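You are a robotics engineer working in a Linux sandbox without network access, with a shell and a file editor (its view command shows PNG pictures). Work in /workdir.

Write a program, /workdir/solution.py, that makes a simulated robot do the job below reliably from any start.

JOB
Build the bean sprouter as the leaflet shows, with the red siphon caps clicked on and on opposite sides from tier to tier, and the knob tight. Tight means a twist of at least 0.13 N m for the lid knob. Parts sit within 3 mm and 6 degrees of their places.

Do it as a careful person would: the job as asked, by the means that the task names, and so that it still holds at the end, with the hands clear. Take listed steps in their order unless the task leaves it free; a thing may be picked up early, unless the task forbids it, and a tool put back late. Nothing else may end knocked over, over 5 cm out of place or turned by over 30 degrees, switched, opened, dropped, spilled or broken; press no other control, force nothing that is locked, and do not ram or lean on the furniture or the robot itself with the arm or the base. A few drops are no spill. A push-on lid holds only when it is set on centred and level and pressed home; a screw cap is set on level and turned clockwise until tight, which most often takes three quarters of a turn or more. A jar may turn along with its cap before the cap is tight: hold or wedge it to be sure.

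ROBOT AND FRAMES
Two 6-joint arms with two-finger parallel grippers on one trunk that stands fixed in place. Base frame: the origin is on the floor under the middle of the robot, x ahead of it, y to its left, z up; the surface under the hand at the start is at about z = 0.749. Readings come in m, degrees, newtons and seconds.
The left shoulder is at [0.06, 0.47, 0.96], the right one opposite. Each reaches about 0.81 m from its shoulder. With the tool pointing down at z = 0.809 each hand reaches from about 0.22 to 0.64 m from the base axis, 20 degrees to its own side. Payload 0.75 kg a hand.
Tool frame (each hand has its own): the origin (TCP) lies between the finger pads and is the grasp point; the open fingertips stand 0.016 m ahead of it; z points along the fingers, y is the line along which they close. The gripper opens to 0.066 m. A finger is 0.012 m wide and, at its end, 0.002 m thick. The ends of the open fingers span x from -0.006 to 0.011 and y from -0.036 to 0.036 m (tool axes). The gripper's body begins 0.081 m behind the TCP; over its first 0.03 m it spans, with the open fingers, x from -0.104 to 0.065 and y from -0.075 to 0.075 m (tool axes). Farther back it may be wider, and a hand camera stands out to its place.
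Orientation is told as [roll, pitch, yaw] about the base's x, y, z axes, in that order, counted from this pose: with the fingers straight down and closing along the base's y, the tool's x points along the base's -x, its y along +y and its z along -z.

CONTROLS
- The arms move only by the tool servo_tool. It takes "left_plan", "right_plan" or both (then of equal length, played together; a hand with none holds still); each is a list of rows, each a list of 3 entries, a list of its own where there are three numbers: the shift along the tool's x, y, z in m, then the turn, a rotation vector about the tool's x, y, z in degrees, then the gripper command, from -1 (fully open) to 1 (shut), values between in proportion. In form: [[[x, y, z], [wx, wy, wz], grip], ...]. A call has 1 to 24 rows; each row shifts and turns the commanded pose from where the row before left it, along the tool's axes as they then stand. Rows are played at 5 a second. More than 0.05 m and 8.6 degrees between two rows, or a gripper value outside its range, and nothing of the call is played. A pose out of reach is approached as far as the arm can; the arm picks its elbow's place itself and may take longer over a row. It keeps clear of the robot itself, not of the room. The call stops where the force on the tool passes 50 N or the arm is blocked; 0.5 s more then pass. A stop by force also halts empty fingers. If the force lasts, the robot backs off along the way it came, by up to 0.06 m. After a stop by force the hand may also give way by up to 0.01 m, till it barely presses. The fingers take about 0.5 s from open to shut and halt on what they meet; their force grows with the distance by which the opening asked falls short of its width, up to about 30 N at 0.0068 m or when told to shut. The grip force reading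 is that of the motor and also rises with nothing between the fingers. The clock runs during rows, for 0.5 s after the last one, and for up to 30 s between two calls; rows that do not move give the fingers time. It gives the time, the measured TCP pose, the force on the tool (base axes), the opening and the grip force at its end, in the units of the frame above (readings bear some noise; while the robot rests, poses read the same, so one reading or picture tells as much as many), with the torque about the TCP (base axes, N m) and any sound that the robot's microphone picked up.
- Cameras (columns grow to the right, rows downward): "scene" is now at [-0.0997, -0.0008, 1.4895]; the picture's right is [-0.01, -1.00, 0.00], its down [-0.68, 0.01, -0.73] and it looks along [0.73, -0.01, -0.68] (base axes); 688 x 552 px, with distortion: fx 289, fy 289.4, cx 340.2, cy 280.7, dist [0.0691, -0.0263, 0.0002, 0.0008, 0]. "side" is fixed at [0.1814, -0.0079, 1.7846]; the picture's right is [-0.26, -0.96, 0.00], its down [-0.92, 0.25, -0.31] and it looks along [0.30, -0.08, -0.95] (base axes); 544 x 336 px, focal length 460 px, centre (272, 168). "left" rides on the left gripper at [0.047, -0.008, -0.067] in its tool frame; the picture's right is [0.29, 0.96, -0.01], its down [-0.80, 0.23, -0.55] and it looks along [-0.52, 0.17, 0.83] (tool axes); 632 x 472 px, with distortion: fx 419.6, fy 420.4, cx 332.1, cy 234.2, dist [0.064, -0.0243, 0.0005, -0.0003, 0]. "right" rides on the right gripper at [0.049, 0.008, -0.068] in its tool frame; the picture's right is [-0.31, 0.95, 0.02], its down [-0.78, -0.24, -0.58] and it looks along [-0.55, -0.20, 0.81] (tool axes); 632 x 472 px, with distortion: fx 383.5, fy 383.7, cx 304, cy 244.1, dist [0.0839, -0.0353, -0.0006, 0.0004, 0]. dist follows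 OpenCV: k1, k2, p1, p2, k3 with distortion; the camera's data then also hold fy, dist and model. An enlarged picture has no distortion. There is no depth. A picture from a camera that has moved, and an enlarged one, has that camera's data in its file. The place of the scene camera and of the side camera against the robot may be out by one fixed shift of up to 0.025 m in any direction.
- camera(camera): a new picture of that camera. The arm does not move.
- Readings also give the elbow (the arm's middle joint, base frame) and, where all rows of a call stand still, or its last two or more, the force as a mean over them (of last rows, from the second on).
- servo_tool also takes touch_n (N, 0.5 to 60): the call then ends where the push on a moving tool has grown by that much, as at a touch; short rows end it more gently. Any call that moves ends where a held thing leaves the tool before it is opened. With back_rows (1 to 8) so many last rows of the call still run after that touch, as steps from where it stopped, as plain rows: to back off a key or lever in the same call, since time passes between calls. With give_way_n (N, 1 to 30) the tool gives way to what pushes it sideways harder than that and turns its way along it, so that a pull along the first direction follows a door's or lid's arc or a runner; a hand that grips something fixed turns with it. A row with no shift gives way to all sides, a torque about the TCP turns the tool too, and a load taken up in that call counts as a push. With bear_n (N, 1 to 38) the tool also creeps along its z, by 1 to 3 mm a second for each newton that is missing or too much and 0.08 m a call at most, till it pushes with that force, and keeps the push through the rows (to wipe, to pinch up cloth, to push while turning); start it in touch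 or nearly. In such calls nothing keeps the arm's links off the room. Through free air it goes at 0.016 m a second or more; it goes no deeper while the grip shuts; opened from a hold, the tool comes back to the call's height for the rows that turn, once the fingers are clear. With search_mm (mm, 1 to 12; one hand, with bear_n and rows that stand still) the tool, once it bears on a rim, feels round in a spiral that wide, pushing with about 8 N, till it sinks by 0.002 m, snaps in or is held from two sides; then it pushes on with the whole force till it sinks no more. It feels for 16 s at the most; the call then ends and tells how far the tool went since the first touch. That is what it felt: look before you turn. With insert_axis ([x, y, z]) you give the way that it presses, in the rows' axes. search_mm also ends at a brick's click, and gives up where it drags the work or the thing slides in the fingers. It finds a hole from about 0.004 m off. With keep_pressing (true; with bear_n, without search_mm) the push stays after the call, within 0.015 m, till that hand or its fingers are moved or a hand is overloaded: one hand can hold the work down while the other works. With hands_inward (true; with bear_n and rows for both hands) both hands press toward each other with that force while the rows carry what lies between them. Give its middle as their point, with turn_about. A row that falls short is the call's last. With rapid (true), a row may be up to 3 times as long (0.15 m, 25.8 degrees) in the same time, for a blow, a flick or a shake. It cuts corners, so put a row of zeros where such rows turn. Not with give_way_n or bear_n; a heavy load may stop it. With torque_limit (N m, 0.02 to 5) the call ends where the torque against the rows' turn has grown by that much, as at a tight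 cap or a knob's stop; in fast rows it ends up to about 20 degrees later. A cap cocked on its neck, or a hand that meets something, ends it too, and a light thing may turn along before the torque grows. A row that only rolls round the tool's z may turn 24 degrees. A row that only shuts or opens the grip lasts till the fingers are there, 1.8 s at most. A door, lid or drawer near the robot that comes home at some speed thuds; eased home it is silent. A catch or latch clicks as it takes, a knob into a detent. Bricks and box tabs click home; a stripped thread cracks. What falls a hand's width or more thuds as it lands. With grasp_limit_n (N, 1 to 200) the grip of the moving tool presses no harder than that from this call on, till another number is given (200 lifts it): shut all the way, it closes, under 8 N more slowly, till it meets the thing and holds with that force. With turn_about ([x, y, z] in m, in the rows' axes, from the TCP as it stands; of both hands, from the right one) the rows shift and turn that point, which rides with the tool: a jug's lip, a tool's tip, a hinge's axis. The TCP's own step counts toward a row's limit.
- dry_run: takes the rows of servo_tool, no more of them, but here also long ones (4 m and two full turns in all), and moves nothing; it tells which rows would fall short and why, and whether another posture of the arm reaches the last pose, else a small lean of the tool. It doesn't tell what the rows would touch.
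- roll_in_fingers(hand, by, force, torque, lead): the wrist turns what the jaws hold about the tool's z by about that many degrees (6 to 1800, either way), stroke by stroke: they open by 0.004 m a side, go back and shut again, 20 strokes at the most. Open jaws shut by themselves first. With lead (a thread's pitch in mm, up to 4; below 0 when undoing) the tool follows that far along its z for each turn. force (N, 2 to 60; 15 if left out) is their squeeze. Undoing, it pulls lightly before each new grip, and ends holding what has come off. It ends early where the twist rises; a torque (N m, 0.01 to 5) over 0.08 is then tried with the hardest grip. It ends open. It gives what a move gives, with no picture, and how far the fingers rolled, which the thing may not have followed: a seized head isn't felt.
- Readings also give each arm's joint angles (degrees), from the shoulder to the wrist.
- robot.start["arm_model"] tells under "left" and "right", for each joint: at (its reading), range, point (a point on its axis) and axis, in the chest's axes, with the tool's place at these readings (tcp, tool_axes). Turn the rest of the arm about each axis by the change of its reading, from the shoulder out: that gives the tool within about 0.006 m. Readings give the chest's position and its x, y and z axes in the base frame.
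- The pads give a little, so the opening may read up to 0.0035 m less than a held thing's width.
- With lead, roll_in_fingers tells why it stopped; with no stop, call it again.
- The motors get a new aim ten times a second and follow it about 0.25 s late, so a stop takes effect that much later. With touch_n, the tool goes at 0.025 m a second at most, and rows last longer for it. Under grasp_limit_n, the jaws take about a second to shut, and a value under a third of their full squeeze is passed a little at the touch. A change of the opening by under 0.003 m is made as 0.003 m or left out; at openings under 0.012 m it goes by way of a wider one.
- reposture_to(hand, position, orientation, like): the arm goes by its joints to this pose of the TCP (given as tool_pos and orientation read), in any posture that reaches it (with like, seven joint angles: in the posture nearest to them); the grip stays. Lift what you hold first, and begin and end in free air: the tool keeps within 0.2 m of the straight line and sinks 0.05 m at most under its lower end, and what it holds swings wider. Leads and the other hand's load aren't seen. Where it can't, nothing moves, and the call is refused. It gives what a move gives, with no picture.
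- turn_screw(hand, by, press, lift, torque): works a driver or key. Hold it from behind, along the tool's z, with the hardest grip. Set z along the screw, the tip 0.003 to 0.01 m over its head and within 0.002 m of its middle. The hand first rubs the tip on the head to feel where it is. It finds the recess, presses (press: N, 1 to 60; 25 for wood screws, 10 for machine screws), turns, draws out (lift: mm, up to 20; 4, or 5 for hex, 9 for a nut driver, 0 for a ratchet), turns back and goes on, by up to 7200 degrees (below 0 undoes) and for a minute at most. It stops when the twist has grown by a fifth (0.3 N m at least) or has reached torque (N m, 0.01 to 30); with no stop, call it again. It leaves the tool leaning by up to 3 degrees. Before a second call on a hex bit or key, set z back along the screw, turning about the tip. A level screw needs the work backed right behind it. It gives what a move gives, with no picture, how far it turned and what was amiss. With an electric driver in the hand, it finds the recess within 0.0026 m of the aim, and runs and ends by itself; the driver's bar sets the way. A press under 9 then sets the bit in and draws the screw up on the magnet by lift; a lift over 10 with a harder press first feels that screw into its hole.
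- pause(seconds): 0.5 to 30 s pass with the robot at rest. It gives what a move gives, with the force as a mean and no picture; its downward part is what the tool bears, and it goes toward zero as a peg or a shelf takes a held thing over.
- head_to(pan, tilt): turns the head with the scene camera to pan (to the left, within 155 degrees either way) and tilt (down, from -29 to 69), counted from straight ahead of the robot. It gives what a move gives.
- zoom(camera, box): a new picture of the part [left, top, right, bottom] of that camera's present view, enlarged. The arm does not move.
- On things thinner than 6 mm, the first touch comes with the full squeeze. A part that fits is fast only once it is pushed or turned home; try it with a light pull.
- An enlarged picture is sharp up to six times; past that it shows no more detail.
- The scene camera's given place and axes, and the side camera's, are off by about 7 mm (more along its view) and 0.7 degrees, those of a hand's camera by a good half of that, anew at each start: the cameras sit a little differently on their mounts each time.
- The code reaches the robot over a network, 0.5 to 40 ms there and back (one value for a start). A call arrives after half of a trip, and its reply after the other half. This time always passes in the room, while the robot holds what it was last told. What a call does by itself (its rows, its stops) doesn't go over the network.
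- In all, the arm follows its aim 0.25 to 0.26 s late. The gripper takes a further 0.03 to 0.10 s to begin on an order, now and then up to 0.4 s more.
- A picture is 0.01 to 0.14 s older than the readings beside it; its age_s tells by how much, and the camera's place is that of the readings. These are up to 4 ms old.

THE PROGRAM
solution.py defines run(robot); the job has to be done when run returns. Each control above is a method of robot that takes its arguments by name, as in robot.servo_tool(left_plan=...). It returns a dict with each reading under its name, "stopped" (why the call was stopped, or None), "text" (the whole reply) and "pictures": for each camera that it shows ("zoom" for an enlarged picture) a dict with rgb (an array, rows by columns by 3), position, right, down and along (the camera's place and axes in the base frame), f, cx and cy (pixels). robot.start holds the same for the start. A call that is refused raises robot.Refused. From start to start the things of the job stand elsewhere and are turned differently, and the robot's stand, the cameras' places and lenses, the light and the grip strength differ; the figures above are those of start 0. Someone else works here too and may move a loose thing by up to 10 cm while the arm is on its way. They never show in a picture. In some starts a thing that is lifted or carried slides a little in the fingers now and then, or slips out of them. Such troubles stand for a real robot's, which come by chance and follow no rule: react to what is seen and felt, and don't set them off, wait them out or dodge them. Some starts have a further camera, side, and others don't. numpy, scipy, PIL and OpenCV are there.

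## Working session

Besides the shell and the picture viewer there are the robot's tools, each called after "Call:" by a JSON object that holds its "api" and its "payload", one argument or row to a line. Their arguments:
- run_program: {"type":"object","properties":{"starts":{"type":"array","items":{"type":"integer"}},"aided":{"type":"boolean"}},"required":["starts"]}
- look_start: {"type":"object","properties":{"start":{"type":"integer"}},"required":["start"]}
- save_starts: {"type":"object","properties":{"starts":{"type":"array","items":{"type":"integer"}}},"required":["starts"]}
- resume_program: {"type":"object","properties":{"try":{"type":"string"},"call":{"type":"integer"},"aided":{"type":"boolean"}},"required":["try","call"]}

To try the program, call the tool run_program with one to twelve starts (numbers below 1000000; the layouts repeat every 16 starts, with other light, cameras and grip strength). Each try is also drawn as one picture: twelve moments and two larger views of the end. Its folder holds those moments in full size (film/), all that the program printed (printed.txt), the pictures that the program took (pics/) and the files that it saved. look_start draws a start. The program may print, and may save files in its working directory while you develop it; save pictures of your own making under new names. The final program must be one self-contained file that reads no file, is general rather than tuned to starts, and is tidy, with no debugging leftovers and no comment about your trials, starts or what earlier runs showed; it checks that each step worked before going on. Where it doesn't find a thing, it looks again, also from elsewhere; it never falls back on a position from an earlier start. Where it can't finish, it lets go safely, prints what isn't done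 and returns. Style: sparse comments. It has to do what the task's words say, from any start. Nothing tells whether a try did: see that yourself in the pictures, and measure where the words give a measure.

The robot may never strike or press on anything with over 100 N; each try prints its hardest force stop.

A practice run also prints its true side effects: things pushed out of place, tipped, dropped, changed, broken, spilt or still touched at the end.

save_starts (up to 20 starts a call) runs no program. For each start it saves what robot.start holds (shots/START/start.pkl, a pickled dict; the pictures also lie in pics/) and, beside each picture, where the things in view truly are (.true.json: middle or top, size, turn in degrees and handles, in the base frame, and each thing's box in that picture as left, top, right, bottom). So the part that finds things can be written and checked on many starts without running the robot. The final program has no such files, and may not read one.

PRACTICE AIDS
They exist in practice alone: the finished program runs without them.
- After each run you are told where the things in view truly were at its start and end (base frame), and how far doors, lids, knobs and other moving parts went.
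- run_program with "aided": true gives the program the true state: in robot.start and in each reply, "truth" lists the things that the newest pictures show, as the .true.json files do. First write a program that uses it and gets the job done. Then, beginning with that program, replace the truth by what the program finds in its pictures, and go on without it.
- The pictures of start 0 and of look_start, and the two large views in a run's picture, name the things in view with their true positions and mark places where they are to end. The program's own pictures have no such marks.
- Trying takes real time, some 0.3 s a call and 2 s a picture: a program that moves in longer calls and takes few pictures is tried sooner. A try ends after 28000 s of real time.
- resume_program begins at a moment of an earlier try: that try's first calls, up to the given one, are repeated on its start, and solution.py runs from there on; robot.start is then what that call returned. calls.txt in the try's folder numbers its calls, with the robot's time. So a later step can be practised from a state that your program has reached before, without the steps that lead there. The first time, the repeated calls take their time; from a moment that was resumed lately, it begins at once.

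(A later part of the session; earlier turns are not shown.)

```bash
cd /workdir && ls . src runs && cat src/x0.py && cat src/v0.py
```

```text
.:
g1.pkl
g1.py
g2.py
k1.py
k12.pkl
k2.py
k6.pkl
look.py
mont.py
p1.py
p2.py
pics
runs
shots
solution.py
src
start0

runs:
002_start0
003_start0
004_start0
005_start12
005_start6
006_start0
006_start12
007_start0
008_start0
009_start17
009_start18
009_start19
009_start20
009_start21
009_start23
009_start24
009_start25
009_start26
009_start27
009_start29
009_start31

src:
e1.py
e2.py
e3.py
e4.py
v0.py
x0.py
import numpy as np, cv2, pickle
from scipy.spatial.transform import Rotation
np.set_printoptions(precision=4,suppress=True,linewidth=200)
DOWN = np.diag([-1.0, 1.0, -1.0])
UP = np.array([0.0, 0.0, 1.0])
def rot(v): return Rotation.from_rotvec(v).as_matrix()
def rotvec(R): return Rotation.from_matrix(R).as_rotvec()
def unit(v): return np.asarray(v, float) / np.linalg.norm(v)
def frame(p, R):
    T = np.eye(4); T[:3, :3] = R; T[:3, 3] = p
    return T
def yawed(a): return rot([0,0,np.radians(a)])
class Arm:
    def __init__(self, robot, name):
        self.robot, self.name = robot, name
        m = robot.start['arm_model'][name]
        keep = [0, 1, 3, 4, 5, 6]
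        self.keep = keep
        chest = np.array(robot.start['chest position'])
        self.q0 = np.radians(m['at'])[keep]
        self.range = np.radians(m['range'])[keep]
        self.point = np.array(m['point'])[keep] + chest
        self.axis = np.array([unit(a) for a in np.array(m['axis'])[keep]])
        self.home = frame(np.array(m['tcp']) + chest, Rotation.from_matrix(np.array(m['tool_axes']).T).as_matrix())
        self.read(robot.start)
        self.cmd = self.T.copy()
        self.grip = -1
    def read(self, r):
        n = self.name
        self.T = frame(r[n + '_tool_pos'], Rotation.from_euler('xyz', r[n + '_orientation'], degrees=True).as_matrix() @ DOWN)
        self.q = np.radians(r[n + '_joint angles'])[self.keep]
        self.force = np.array(r[n + '_force']); self.width = r[n + '_gripper_width']; self.last=r
    def fk(self, q):
        R, t = np.eye(3), np.zeros(3)
        ax, pt = [], []
        for a, p, d in zip(self.axis, self.point, q - self.q0):
            ax.append(R @ a); pt.append(R @ p + t)
            Q = rot(a * d)
            t = t + R @ (p - Q @ p); R = R @ Q
        T = frame(t, R) @ self.home
        ax, pt = np.array(ax), np.array(pt)
        return T, np.vstack([np.cross(ax, T[:3, 3] - pt).T, ax.T])
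    def ik(self, T, q):
        q = q.copy()
        for _ in range(30):
            F, J = self.fk(q)
            e = np.r_[T[:3, 3] - F[:3, 3], rotvec(T[:3, :3] @ F[:3, :3].T)]
            if np.abs(e).max() < 1e-6: break
            q += np.clip(np.linalg.solve(J.T @ J + 1e-6 * np.eye(6), J.T @ e), -.3, .3)
        return q
    def play(self, poses, **kw):
        for i in range(0, len(poses), 24):
            rows = []
            for T in poses[i:i + 24]:
                D = np.linalg.inv(self.cmd) @ T
                rows.append([D[:3, 3].tolist(), np.degrees(rotvec(D[:3, :3])).tolist(), self.grip]); self.cmd = T
            r = self.robot.servo_tool(**{self.name + '_plan': rows}, **kw)
            self.read(r)
            if r['stopped']: print('STOP', r['stopped']); break
        return r
    def line(self, T, step=0.03, turn=8, **kw):
        A = self.cmd
        d, w = T[:3, 3] - A[:3, 3], rotvec(T[:3, :3] @ A[:3, :3].T)
        n = int(max(np.linalg.norm(d) / step, np.degrees(np.linalg.norm(w)) / turn)) + 1
        return self.play([frame(A[:3, 3] + d * k / n, rot(w * k / n) @ A[:3, :3]) for k in range(1, n + 1)], **kw)
    def open(self, w, **kw):
        self.grip = float(np.clip(1 - w / 0.033, -1, 1))
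        return self.play([self.cmd], **kw)
    def show(self,tag=''):
        r=self.last;h=self.name
        print(tag,r['t'],r[h+'_tool_pos'],r[h+'_orientation'],r[h+'_force'],r[h+'_torque'],r[h+'_joint angles'],r[h+'_gripper_width'],r['stopped'])
LOG=[]
def snap(robot,cam,box=None,arms=(),tag=''):
    r=robot.camera(camera=cam) if box is None else robot.zoom(camera=cam,box=[int(b) for b in box])
    p=dict(r['pictures'][cam if box is None else 'zoom'])
    LOG.append(dict(cam=cam,box=box,tag=tag,pic=p,truth=r.get('truth'),arms={a.name:(a.T.copy(),a.q.copy(),a.width) for a in arms}))
    return p
def proj(p,X):
    d=np.atleast_2d(X)-p['position']
    return np.c_[d@p['right'],d@p['down']]/(d@p['along'])[:,None]*p['f']+[p['cx'],p['cy']]
def save(): pickle.dump(LOG,open('log.pkl','wb'))
class View:
    def __init__(self, pic, gain=None):
        rgb = np.ascontiguousarray(pic['rgb'])
        self.f = np.array([pic['f'], pic.get('fy', pic['f'])])
        self.c = np.array([pic['cx'], pic['cy']]) - 0.5
        self.valid = np.ones(rgb.shape[:2], np.uint8)
        if pic.get('dist') is not None:
            K = np.array([[self.f[0], 0, self.c[0]], [0, self.f[1], self.c[1]], [0, 0, 1]])
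            mx, my = cv2.initUndistortRectifyMap(K, np.array(pic['dist'], float), None, K, rgb.shape[1::-1], cv2.CV_32FC1)
            self.valid = ((mx > 0) & (my > 0) & (mx < rgb.shape[1] - 1) & (my < rgb.shape[0] - 1)).astype(np.uint8)
            rgb = cv2.remap(rgb, mx, my, cv2.INTER_LINEAR, borderMode=cv2.BORDER_REPLICATE)
        self.raw = rgb
        if gain is None:
            px = rgb[::4, ::4].reshape(-1, 3).astype(float) + 1
            px = px[(px.min(1) > 50) & (px.min(1) > 0.6 * px.max(1))]
            gain = 1 / np.median(px / px.mean(1, keepdims=True), axis=0)
        self.rgb = cv2.GaussianBlur(rgb.astype(np.float32), (0, 0), 0.8) * np.float32(gain)
        self.T = frame(pic['position'], Rotation.from_matrix(np.c_[pic['right'], pic['down'], pic['along']]).as_matrix())
        self.maps = {}
    def tint(self, name):
        if name not in self.maps:
            r, g, b = cv2.split(self.rgb)
            m = {'green': lambda: g - np.maximum(r, b), 'blue': lambda: b - np.maximum(r, g), 'red': lambda: r - np.maximum(g, b), 'white': lambda: np.minimum(np.minimum(r, g), b)}[name]()
            self.maps[name] = np.maximum(m, 0)
        return self.maps[name]
    def pixel(self, P):
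        return P[..., :2] / np.maximum(P[..., 2:], 1e-3) * self.f + self.c
def moved(T, P): return P @ T[:3, :3].T + T[:3, 3]
inv = np.linalg.inv
def loop(half, radius, per_side=20, per_corner=3):
    k = half - radius
    t = (np.arange(per_side) + 0.5) / max(per_side,1) * 2 - 1
    a = (np.arange(per_corner) + 0.5) / per_corner * np.pi / 2
    core = np.r_[k + 1j * k * t, np.full(per_corner, k + 1j * k)]
    out = np.r_[np.ones(per_side), np.exp(1j * a)]
    core, out = [np.concatenate([z * 1j ** i for i in range(4)]) for z in (core, out)]
    xyz = lambda z: np.c_[z.real, z.imag, np.zeros(len(z))]
    return xyz(core + radius * out), xyz(out)
class Ring:
    def __init__(self, tint, half, radius, section):
        self.tint = tint
        p, n = loop(half, radius)
        self.tangent = np.cross(UP, n)
        self.points = np.stack([p - d * n + z * UP for d, z in section], 1)
    def outline(self, eye):
        side = np.cross(self.points.mean(1) - eye, self.tangent)
        side /= np.linalg.norm(side, axis=1, keepdims=True)
        off = np.einsum('nkc,nc->nk', self.points, side)
        i = np.arange(len(off))
        return np.r_[self.points[i, off.argmax(1)], self.points[i, off.argmin(1)]], np.r_[side, -side]
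class Solid:
    def __init__(self, tint, points, count=100):
        self.tint, self.points, self.count = tint, np.array(points), count
    def outline(self, eye):
        z = unit(self.points.mean(0) - eye); x = unit(np.cross(z, [0.31, 0.95, 0.02])); y = np.cross(z, x)
        d = self.points - eye
        uv = np.c_[d @ x, d @ y] / np.maximum(d @ z, 1e-3)[:, None]
        h = cv2.convexHull(np.float32(uv * 1000), returnPoints=False)[:, 0]
        a, b = self.points[h], self.points[np.roll(h, -1)]
        run = np.r_[0, np.cumsum(np.linalg.norm(uv[np.roll(h, -1)] - uv[h], axis=1))]
        s = (np.arange(self.count) + 0.5) / self.count * run[-1]
        i = np.searchsorted(run, s) - 1
        P = a[i] + (b[i] - a[i]) * ((s - run[i]) / (run[i + 1] - run[i]))[:, None]
        side = np.cross(P - eye, b[i] - a[i]); side /= np.linalg.norm(side, axis=1, keepdims=True)
        return P, side * np.sign(np.sum(side * (P - self.points.mean(0)), 1))[:, None]
def prism(half, radius, section, at=(0, 0, 0)):
    p, n = loop(half, radius, 0, 8)
    return np.concatenate([p - d * n + z * UP for d, z in section]) + at
def trace(view, shape, M, s):
    P, side = shape.outline(inv(M)[:3, 3] / s)
    C = moved(M, P * s)
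    n = (side @ M[:3, :3].T)[:, :2] / view.f
    n /= np.linalg.norm(n, axis=1, keepdims=True)
    u = view.pixel(C)
    h, w = view.valid.shape
    ok = (C[:, 2] > 0.02) & (u[:, 0] > 3) & (u[:, 1] > 3) & (u[:, 0] < w - 4) & (u[:, 1] < h - 4)
    ok[ok] = view.valid[u[ok, 1].astype(int), u[ok, 0].astype(int)] > 0
    return P[ok], u[ok], n[ok]
def edges(view, tint, u, n, reach):
    s = np.arange(-reach - 2, reach + 3)
    t = np.c_[-n[:, 1], n[:, 0]]
    prof = 0
    for k in (-2, -1, 0, 1, 2):
        g = np.float32(u[:, None] + s[None, :, None] * n[:, None] + k * t[:, None])
        prof = prof + cv2.remap(view.tint(tint), g[..., 0], g[..., 1], cv2.INTER_LINEAR, borderMode=cv2.BORDER_REPLICATE) / 5
    g = (prof[:, :-2] - prof[:, 2:]) / 2
    mid = g[:, 1:-1]
    peak = (mid >= g[:, :-2]) & (mid > g[:, 2:]) & (mid > 1.5)
    k = (mid * peak * np.exp(-0.5 * (s[2:-2] / (0.7 * reach)) ** 2)).argmax(1)
    i = np.arange(len(k))
    a, b, c = g[i, k], g[i, k + 1], g[i, k + 2]
    return s[2:-2][k] + np.clip(0.5 * (a - c) / np.minimum(a - 2 * b + c, -1e-6), -1, 1), b * peak[i, k]
def nudge(T, d): return frame(T[:3, 3] + d[:3], rot(d[3:6]) @ T[:3, :3])
def slide(view, items, reach):
    score = 0
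    for tint, u, n in items:
        m = cv2.GaussianBlur(view.tint(tint), (0, 0), 2.5)
        gx, gy = cv2.Sobel(m, -1, 1, 0) / 8, cv2.Sobel(m, -1, 0, 1) / 8
        k = 1 / (np.hypot(gx, gy) + 1.0)
        gx, gy = [np.pad(g * k, reach) for g in (gx, gy)]
        for (x, y), (a, b) in zip(u.round().astype(int), n):
            score = score - a * gx[y:y + 2 * reach + 1, x:x + 2 * reach + 1] - b * gy[y:y + 2 * reach + 1, x:x + 2 * reach + 1]
    y, x = np.unravel_index(np.argmax(score), score.shape)
    return np.array([x, y]) - reach
def gfit(scene, sigma, x=None, reaches=(16, 12, 8, 5, 3, 3), noise=0.5):
    """scene(x) -> [(view, shape, M, s)]"""
    sigma = np.array(sigma, float); x = np.zeros(len(sigma)) if x is None else x.copy()
    for reach in reaches:
        obs = []
        for view, shape, M, s in scene(x):
            P, u, n = trace(view, shape, M, s)
            if len(P) == 0: obs.append((P, u, n)); continue
            d, w = edges(view, shape.tint, u, n, reach); ok = w > 0
            obs.append((P[ok], (u + d[:, None] * n)[ok], n[ok]))
        def res(x): return np.concatenate([np.sum((v.pixel(moved(M, P * s)) - u) * n, 1) for (v, _, M, s), (P, u, n) in zip(scene(x), obs)])
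        r = res(x)
        J = np.stack([(res(x + 1e-3 * sigma * e) - r) * 1e3 for e in np.eye(len(x))], 1)
        for c in (reach / 2, reach / 3, reach / 4, reach / 5):
            w = 1 / (1 + (r / c) ** 2) ** 2 / max(noise, c) ** 2
            H = J.T @ (J * w[:, None]) + np.eye(len(x))
            x = x - sigma * np.linalg.solve(H, J.T @ (w * r) + x / sigma)
            r = res(x)
    return x, r, inv(H) * np.outer(sigma, sigma)
def draw(view, items, k=2):
    im = cv2.resize(view.raw, None, fx=k, fy=k, interpolation=cv2.INTER_CUBIC)
    for v, shape, M, s in items:
        if v is view:
            for p in trace(v, shape, M, s)[1]:
                cv2.circle(im, tuple((((p + .5) * k - .5) * 16).astype(int).tolist()), 16, (255, 0, 255), -1, cv2.LINE_AA, 4)
    return im[..., ::-1].copy()
```

View /workdir/start0/pics/000_scene.png

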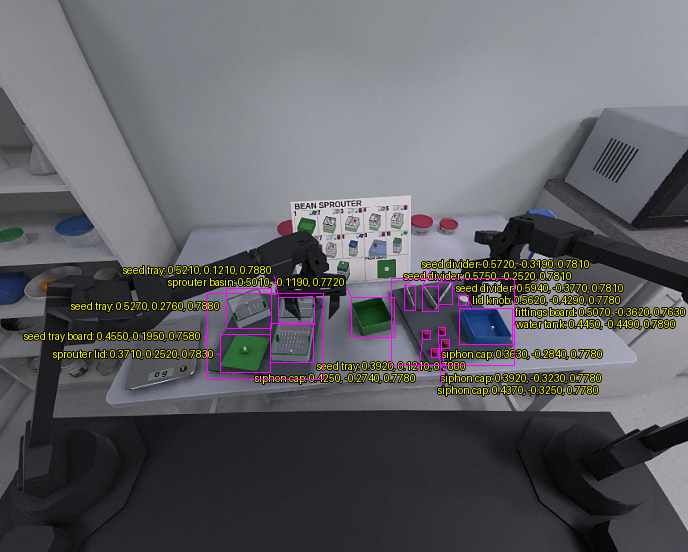

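```bash
cd /workdir && cat mont.py && ls runs/009_start17/pics && cat src/e4.py && python3 mont.py 3 660 $(for s in 17 18 19; do ls runs/009_start$s/pics/*zoom*.png; done)
```

```text
import sys,glob
from PIL import Image, ImageDraw
def mont(files,out,cols=3,w=632):
    ims=[Image.open(f).convert('RGB') for f in files]
    h=max(int(i.size[1]*w/i.size[0]) for i in ims)
    M=Image.new('RGB',(cols*w,((len(ims)+cols-1)//cols)*h))
    for k,i in enumerate(ims):
        j=i.resize((w,int(i.size[1]*w/i.size[0])),Image.LANCZOS)
        ImageDraw.Draw(j).text((3,3),files[k].split('/')[-1],fill=(255,255,0))
        M.paste(j,((k%cols)*w,(k//cols)*h))
    M.save(out)
if __name__=='__main__':
    mont(sys.argv[3:],'/workdir/pics/m.png',int(sys.argv[1]),int(sys.argv[2]))
000_left.json
000_left.png
000_right.json
000_right.png
000_scene.json
000_scene.png
000_side.json
000_side.png
005_scene.json
005_scene.png
006_zoom.json
006_zoom.png
007_zoom.json
007_zoom.png
008_zoom.json
008_zoom.png
def run(robot):
    L,R=Arm(robot,'left'),Arm(robot,'right'); A=(L,R)
    robot.head_to(pan=0,tilt=52)
    L.line(frame((0.27,0.52,1.05),DOWN),step=.045); R.line(frame((0.27,-0.52,1.05),DOWN),step=.045)
    sc=snap(robot,'scene',None,A)
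    for y in(.41,-.02,-.45):
        u,v=proj(sc,[.405,y,.78])[0]; w=688*sc['f']/1200
        snap(robot,'scene',[u-w/2,v-w*.4,u+w/2,v+w*.4],A)
    save()
```

View /workdir/pics/m.png

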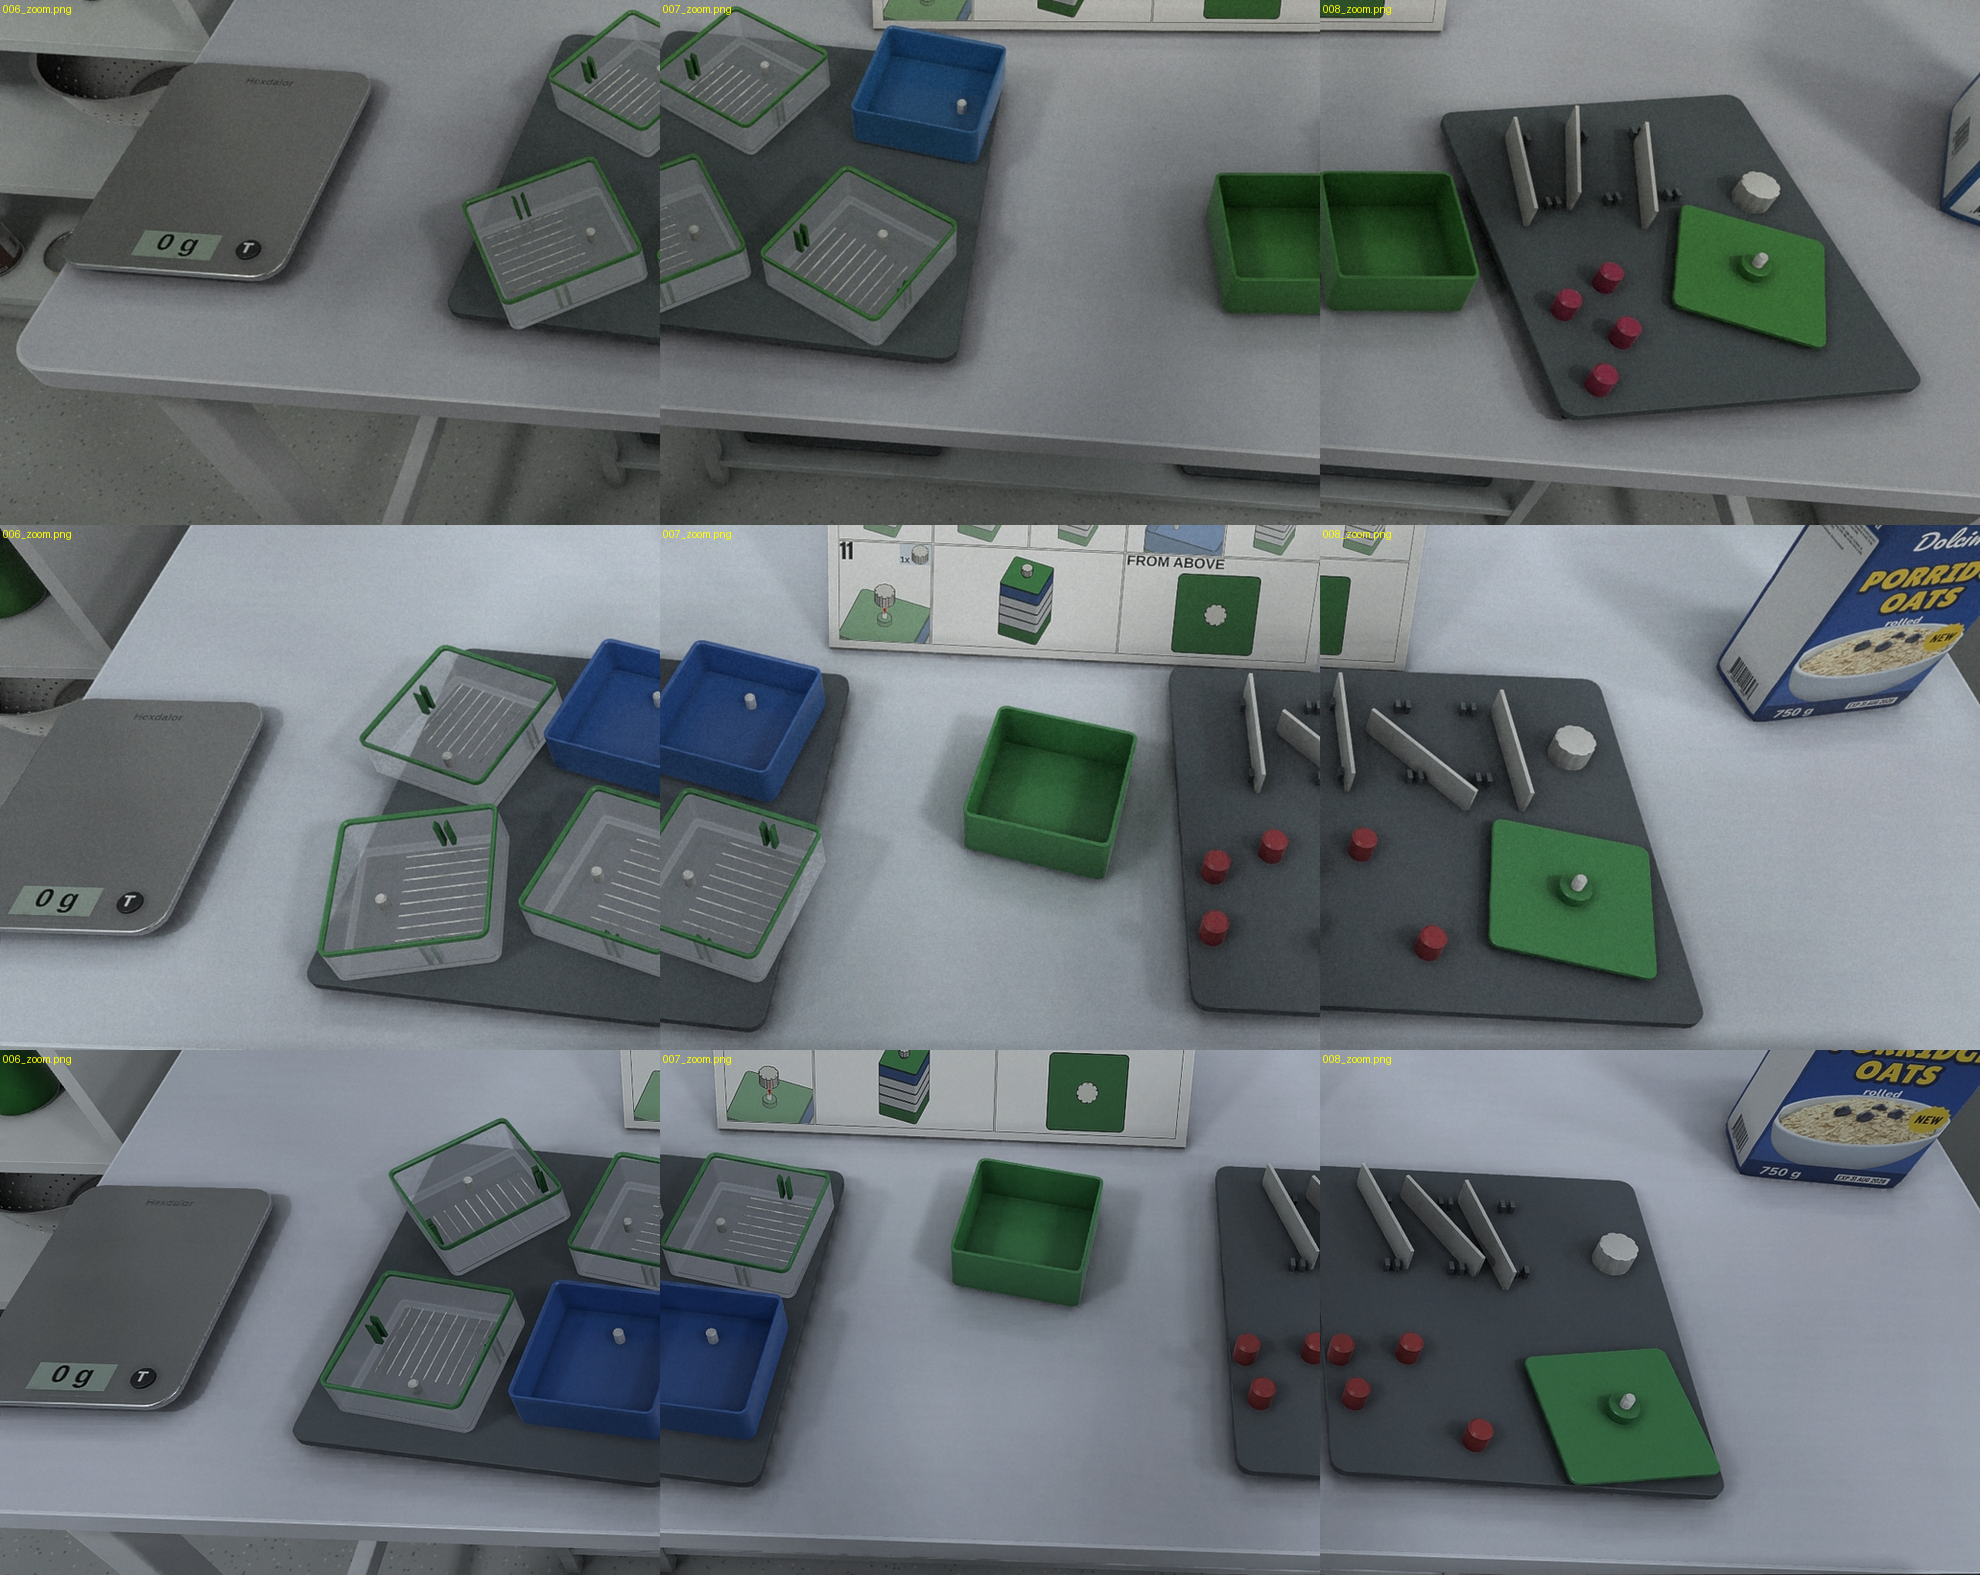

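```bash
cd /workdir && cat src/e3.py && head -c 5000 runs/008_start0/printed.txt; cat k2.py; python3 k2.py 2>&1 | tail -20
```

```text
def run(robot):
    np.set_printoptions(precision=1,floatmode='fixed',linewidth=250)
    a=Arm(robot,'right'); rng=np.random.default_rng(0)
    T=frame((0.37,-0.07,0.86),yawed(20)@DOWN); B=yawed(52).T
    a.line(T,step=.015)
    o=[]
    for i in range(30): a.play([T]); o.append(B@(a.T-T)[:3,3]*1e3)
    print('zero rows\n',np.array(o).T); o=[]
    for i in range(15): a.read(robot.pause(seconds=.7)); o.append(B@(a.T-T)[:3,3]*1e3)
    print('pause\n',np.array(o).T); o=[]
    for i in range(30): a.play([nudge(T,np.r_[0,0,1e-5*(i%2),0,0,0])]); o.append(B@(a.T-T)[:3,3]*1e3)
    print('tiny rows\n',np.array(o).T); o=[]
    for i in range(30): a.play([nudge(T,np.r_[0,0,0,0,0,.01]),T]); o.append(B@(a.T-T)[:3,3]*1e3)
    print('roll wiggle\n',np.array(o).T); o=[]
    for i in range(15):
        a.line(nudge(T,np.r_[0,0,.03,0,0,0]),step=.01); a.line(T,step=.004); o.append(B@(a.T-T)[:3,3]*1e3)
    print('repeat descents\n',np.array(o).T); o=[]
    for k in range(2):
        a.line(nudge(T,np.r_[0,0,.05,0,0,0]),step=.01)
        for z in np.arange(.05,-.011,-.002): a.play([nudge(T,np.r_[0,0,z,0,0,0])]); o.append(B@(a.T-T)[:3,3]*1e3)
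        print('stepped descent\n',np.array(o).T); o=[]
zero rows
 [[-3.0 -3.0 -3.0 -3.0 -3.0 -3.0 -3.0 -3.0 -3.0 -3.0 -3.0 -2.9 -2.9 -2.9 -2.9 -2.9 -2.9 -2.9 -2.9 -2.9 -2.9 -2.9 -2.9 -2.9 -2.9 -2.9 -2.9 -2.9 -2.9 -2.9]
 [-4.6 -4.6 -4.6 -4.6 -4.6 -4.6 -4.6 -4.6 -4.6 -4.6 -4.6 -4.6 -4.6 -4.6 -4.6 -4.6 -4.6 -4.6 -4.6 -4.6 -4.6 -4.6 -4.6 -4.6 -4.6 -4.6 -4.6 -4.6 -4.6 -4.6]
 [-1.9 -1.9 -1.9 -1.9 -1.8 -1.8 -1.8 -1.8 -1.8 -1.8 -1.8 -1.8 -1.8 -1.8 -1.8 -1.8 -1.8 -1.8 -1.8 -1.8 -1.8 -1.8 -1.8 -1.8 -1.8 -1.8 -1.8 -1.8 -1.8 -1.8]]
pause
 [[-2.9 -2.9 -2.9 -2.9 -2.9 -2.9 -2.9 -2.9 -2.9 -2.9 -2.9 -2.9 -2.9 -2.9 -2.9]
 [-4.6 -4.6 -4.6 -4.6 -4.6 -4.6 -4.6 -4.6 -4.6 -4.6 -4.6 -4.6 -4.6 -4.6 -4.6]
 [-1.8 -1.8 -1.8 -1.8 -1.8 -1.8 -1.8 -1.8 -1.8 -1.8 -1.8 -1.8 -1.8 -1.8 -1.8]]
tiny rows
 [[-2.9 -2.9 -2.9 -2.9 -2.9 -2.9 -2.9 -2.9 -3.0 -3.0 -3.0 -3.0 -3.0 -3.0 -3.0 -3.0 -3.0 -3.0 -3.0 -3.0 -3.0 -3.0 -3.0 -3.0 -3.0 -3.0 -3.0 -3.0 -3.0 -3.0]
 [-4.6 -4.6 -4.6 -4.6 -4.6 -4.6 -4.6 -4.6 -4.3 -4.3 -4.3 -4.3 -4.3 -4.3 -4.3 -4.3 -4.3 -4.3 -4.3 -4.3 -4.3 -4.3 -4.3 -4.3 -4.3 -4.3 -4.3 -4.3 -4.3 -4.3]
 [-1.8 -1.8 -1.8 -1.8 -1.8 -1.8 -1.8 -1.8 -1.8 -1.8 -1.8 -1.8 -1.8 -1.8 -1.8 -1.8 -1.8 -1.8 -1.8 -1.8 -1.8 -1.8 -1.8 -1.8 -1.8 -1.8 -1.8 -1.8 -1.8 -1.8]]
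roll wiggle
 [[-1.2 -0.7 -0.7 -0.7 -0.7 -0.7 -0.7 -0.7 -0.7 -0.7 -0.7 -0.7 -0.7 -0.7 -0.7 -0.7 -0.7 -0.7 -0.7 -0.7 -0.7 -0.7 -0.7 -0.7 -0.7 -0.7 -0.7 -0.7 -0.7 -0.7]
 [-3.5 -3.5 -3.5 -3.5 -3.5 -3.5 -3.5 -3.5 -3.5 -3.5 -3.5 -3.5 -3.5 -3.5 -3.5 -3.5 -3.5 -3.5 -3.5 -3.5 -3.5 -3.5 -3.5 -3.5 -3.5 -3.5 -3.5 -3.0 -3.0 -3.0]
 [-0.2  0.4  0.4  0.4  0.4  0.4  0.4  0.4  0.4  0.4  0.4  0.4  0.4  0.4  0.4  0.4  0.4  0.4  0.4  0.4  0.4  0.4  0.4  0.4  0.4  0.4  0.4  0.8  0.8  0.8]]
repeat descents
 [[ 1.8  1.7  1.6  2.5  0.9  1.8  1.0  2.8  1.3  1.9  2.9  1.6  1.9  1.3  2.2]
 [-3.1 -3.0 -3.0 -3.1 -3.0 -3.1 -2.9 -2.9 -2.8 -3.1 -3.3 -3.0 -2.9 -3.0 -3.1]
 [ 4.7  0.3 -0.4  0.0 -2.0 -1.1 -2.1 -1.0 -1.5 -1.8 -1.5 -3.5 -2.9 -3.5 -3.8]]
stepped descent
 [[ -6.8  -5.7  -5.7  -5.1  -4.0  -3.3  -2.5  -2.0  -0.7  -0.6   0.1   0.9   1.3   1.7   1.7   1.5   2.4   2.9   2.4   2.4   2.6   2.6   2.7   3.1   3.0   2.7   2.0   2.4   2.6   2.8   2.0]
 [ -3.4  -4.4  -4.4  -4.6  -5.0  -5.2  -5.5  -5.6  -5.5  -5.1  -5.1  -5.1  -5.1  -5.0  -4.5  -4.7  -4.4  -4.3  -3.3  -3.4  -3.2  -3.4  -3.2  -3.3  -3.0  -3.1  -3.0  -2.9  -3.3  -2.9  -3.2]
 [ 18.6  19.6  19.6  19.7  19.9  19.8  19.6  19.5  18.8  17.8  17.6  17.0  16.5  16.1  14.7  14.1  13.8  12.9  11.1   8.6   6.5   4.9   2.6   1.8  -0.5  -2.7  -5.3  -7.1  -9.1 -10.7 -12.8]]
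stepped descent
 [[ -6.4  -6.3  -5.9  -5.2  -4.3  -3.6  -2.6  -1.7  -1.1  -0.5  -1.2  -1.0  -0.7  -0.3   0.4   1.1   1.7   1.8   2.3   1.8   1.7   2.2   1.6   1.9   1.3   1.3   1.8   1.9   1.9   1.7   1.8]
 [ -2.7  -2.8  -3.0  -3.6  -4.0  -4.3  -4.5  -4.9  -4.6  -3.9  -4.2  -4.2  -3.8  -3.9  -3.5  -3.5  -3.3  -3.5  -3.5  -3.5  -3.5  -3.3  -3.4  -3.6  -3.6  -3.7  -3.3  -3.6  -3.4  -3.5  -3.6]
 [ 18.9  19.1  19.1  19.2  18.9  19.2  19.1  18.9  17.5  15.9  14.5  14.2  13.6  12.8  12.3  12.3  12.4  11.5  11.1  10.0   7.9   5.6   3.3   2.0   0.3  -2.1  -4.0  -6.6  -9.0 -11.5 -13.4]]
exec(open('src/x0.py').read()); exec(open('src/v0.py').read())
from scipy.optimize import least_squares
np.set_printoptions(precision=2)
class Rb: pass
def torque(a,q):
    T,J=a.fk(q); tau=np.zeros(6)
    Jc=J[:3]+np.cross(J[3:].T,-T[:3,2]*.11).T
    Jw=J[:3]+np.cross(J[3:].T,-T[:3,2]*.2).T
    return -Jc[2],-Jw[2]
for st in (6,12):
  rb=Rb(); rb.start=pickle.load(open(f'shots/{st}/start.pkl','rb'))
  for h in('left','right'):
    a=Arm(rb,h); D=[d for d in pickle.load(open(f'k{st}.pkl','rb')) if d['cam']==h]
    keys=sorted({d['key'] for d in D})
    for d in D:
        d['q']=a.ik(d['arm'][0],d['arm'][1]); d['X']=inv(d['arm'][0])@d['Tc']; d['tau']=torque(a,d['q']); d['W']=np.linalg.cholesky(inv(d['C']+np.diag([1e-4]*3+[1e-3]*3)**2)).T
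    for name,use in[('off',[1,0,0,0]),('off+sag',[1,1,0,0]),('+gback',[1,1,1,0]),('+mback',[1,1,0,1]),('all',[1,1,1,1])]:
        sig=np.r_[[.04]*6,np.array([.1,.1,.1,.3,.3,.3])*use[1]+1e-9,[.02*use[2]+1e-9]*6,[.02*use[3]+1e-9]*6,[.004]*3,[.008]*3,.003,[.0004,.0004,.0004,.001,.001,.005]*len(keys)]
        def err(z):
            x=z*sig; o=[]
            for d in D:
                q=d['q']+x[:6]+x[6:12]*d['tau'][0]+x[12:18]*np.tanh(d['tau'][0]/.005)+x[18:24]*np.tanh((d['cmd']-d['q'])/.003)
                Tc=a.fk(q)[0]@nudge(d['X'],x[24:30]); k=keys.index(d['key'])
                M=inv(Tc)@nudge(d['T'],x[31+6*k:37+6*k])
                o.append(np.r_[M[:3,3]-d['M'][:3,3]*(1+x[30]),rotvec(M[:3,:3]@d['M'][:3,:3].T)])
            return np.array(o)
        f=lambda z:np.r_[(err(z)/([.0007]*3+[.005]*3)).ravel(),z]
        z=least_squares(f,np.zeros(len(sig)),loss='soft_l1',f_scale=2,max_nfev=8).x; x=z*sig; e=err(z)
        print(st,h,name,len(D),'rms',np.sqrt((e**2).mean(0))*([1e3]*3+[57.3]*3))
        if name in('off+sag','all'): print('   off',np.degrees(x[:6]),'sag',np.degrees(x[6:12]),'gb',np.degrees(x[12:18]),'mb',np.degrees(x[18:24]),'mount',x[24:27]*1e3,np.degrees(x[27:30]),x[30].round(4))
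6 right off+sag 30 rms [0.43 0.42 0.49 0.23 0.34 0.22]
   off [ 0.83 -1.79  1.28 -0.67 -3.07 -0.4 ] sag [ 0.    3.01  0.81  7.09 -3.88  0.  ] gb [ 0.  0. -0. -0. -0.  0.] mb [-0. -0.  0. -0.  0.  0.] mount [-2.01  0.39  0.92] [ 0.26  0.25 -0.02] 0.0002
6 right +gback 30 rms [0.67 0.66 0.74 0.37 0.5  0.35]
6 right +mback 30 rms [0.52 0.51 0.45 0.29 0.45 0.3 ]
6 right all 30 rms [0.5  0.48 0.48 0.29 0.44 0.29]
   off [ 0.78 -0.59  0.76 -0.52 -2.79 -0.45] sag [-0.    0.63  0.88  1.5  -1.46  0.  ] gb [-0.   -0.15  0.19  0.12 -0.03  0.  ] mb [ 0.02  0.08 -0.07  0.14 -0.09  0.  ] mount [-1.14 -0.17  0.9 ] [ 0.09  0.06 -0.02] 0.0002
12 left off 24 rms [0.89 0.92 0.89 0.29 0.23 0.18]
12 left off+sag 24 rms [0.76 1.03 0.89 0.35 0.26 0.17]
   off [ 1.39  1.31 -0.83 -3.72  1.89 -4.36] sag [ 0.   -0.93 -1.34 -6.44  1.02  0.  ] gb [-0.  0. -0. -0. -0.  0.] mb [ 0. -0. -0.  0. -0. -0.] mount [-7.81  3.25  1.54] [-0.13 -0.24  0.16] 0.0007
12 left +gback 24 rms [0.53 0.67 0.59 0.34 0.25 0.16]
12 left +mback 24 rms [0.43 0.5  0.54 0.32 0.22 0.18]
12 left all 24 rms [0.89 1.16 0.6  0.28 0.22 0.17]
   off [ 1.43  1.74 -0.69 -3.03  1.84 -3.73] sag [ 0.   -3.08 -0.85 -0.5  -0.12  0.  ] gb [-0.    0.44 -0.17 -0.07  0.11  0.  ] mb [-0.04  0.02 -0.01  0.71  0.06 -0.57] mount [-6.99  2.25  1.69] [-0.11 -0.18  0.14] 0.0009
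12 right off 30 rms [0.64 0.44 0.64 0.18 0.2  0.18]
12 right off+sag 30 rms [0.37 0.37 0.54 0.17 0.18 0.1 ]
   off [ 2.53 -2.12  0.89 -3.97 -2.92 -2.87] sag [ 0.    5.24  1.02 10.49  1.7  -0.01] gb [ 0.  0.  0.  0. -0. -0.] mb [-0.  0.  0.  0. -0.  0.] mount [-2.04  3.64 -1.32] [ 0.4   0.29 -0.14] -0.0019
12 right +gback 30 rms [0.35 0.38 0.54 0.17 0.18 0.1 ]
12 right +mback 30 rms [0.34 0.33 0.52 0.16 0.19 0.11]
12 right all 30 rms [0.32 0.35 0.52 0.16 0.18 0.11]
   off [ 2.55 -1.7   0.71 -3.98 -2.89 -2.91] sag [ 0.    5.18  0.95  8.    2.62 -0.  ] gb [ 0.   -0.41  0.18  0.05 -0.02 -0.  ] mb [ 0.   -0.   -0.    0.07 -0.01  0.03] mount [-2.07  3.58 -1.16] [ 0.39  0.26 -0.14] -0.0018
```

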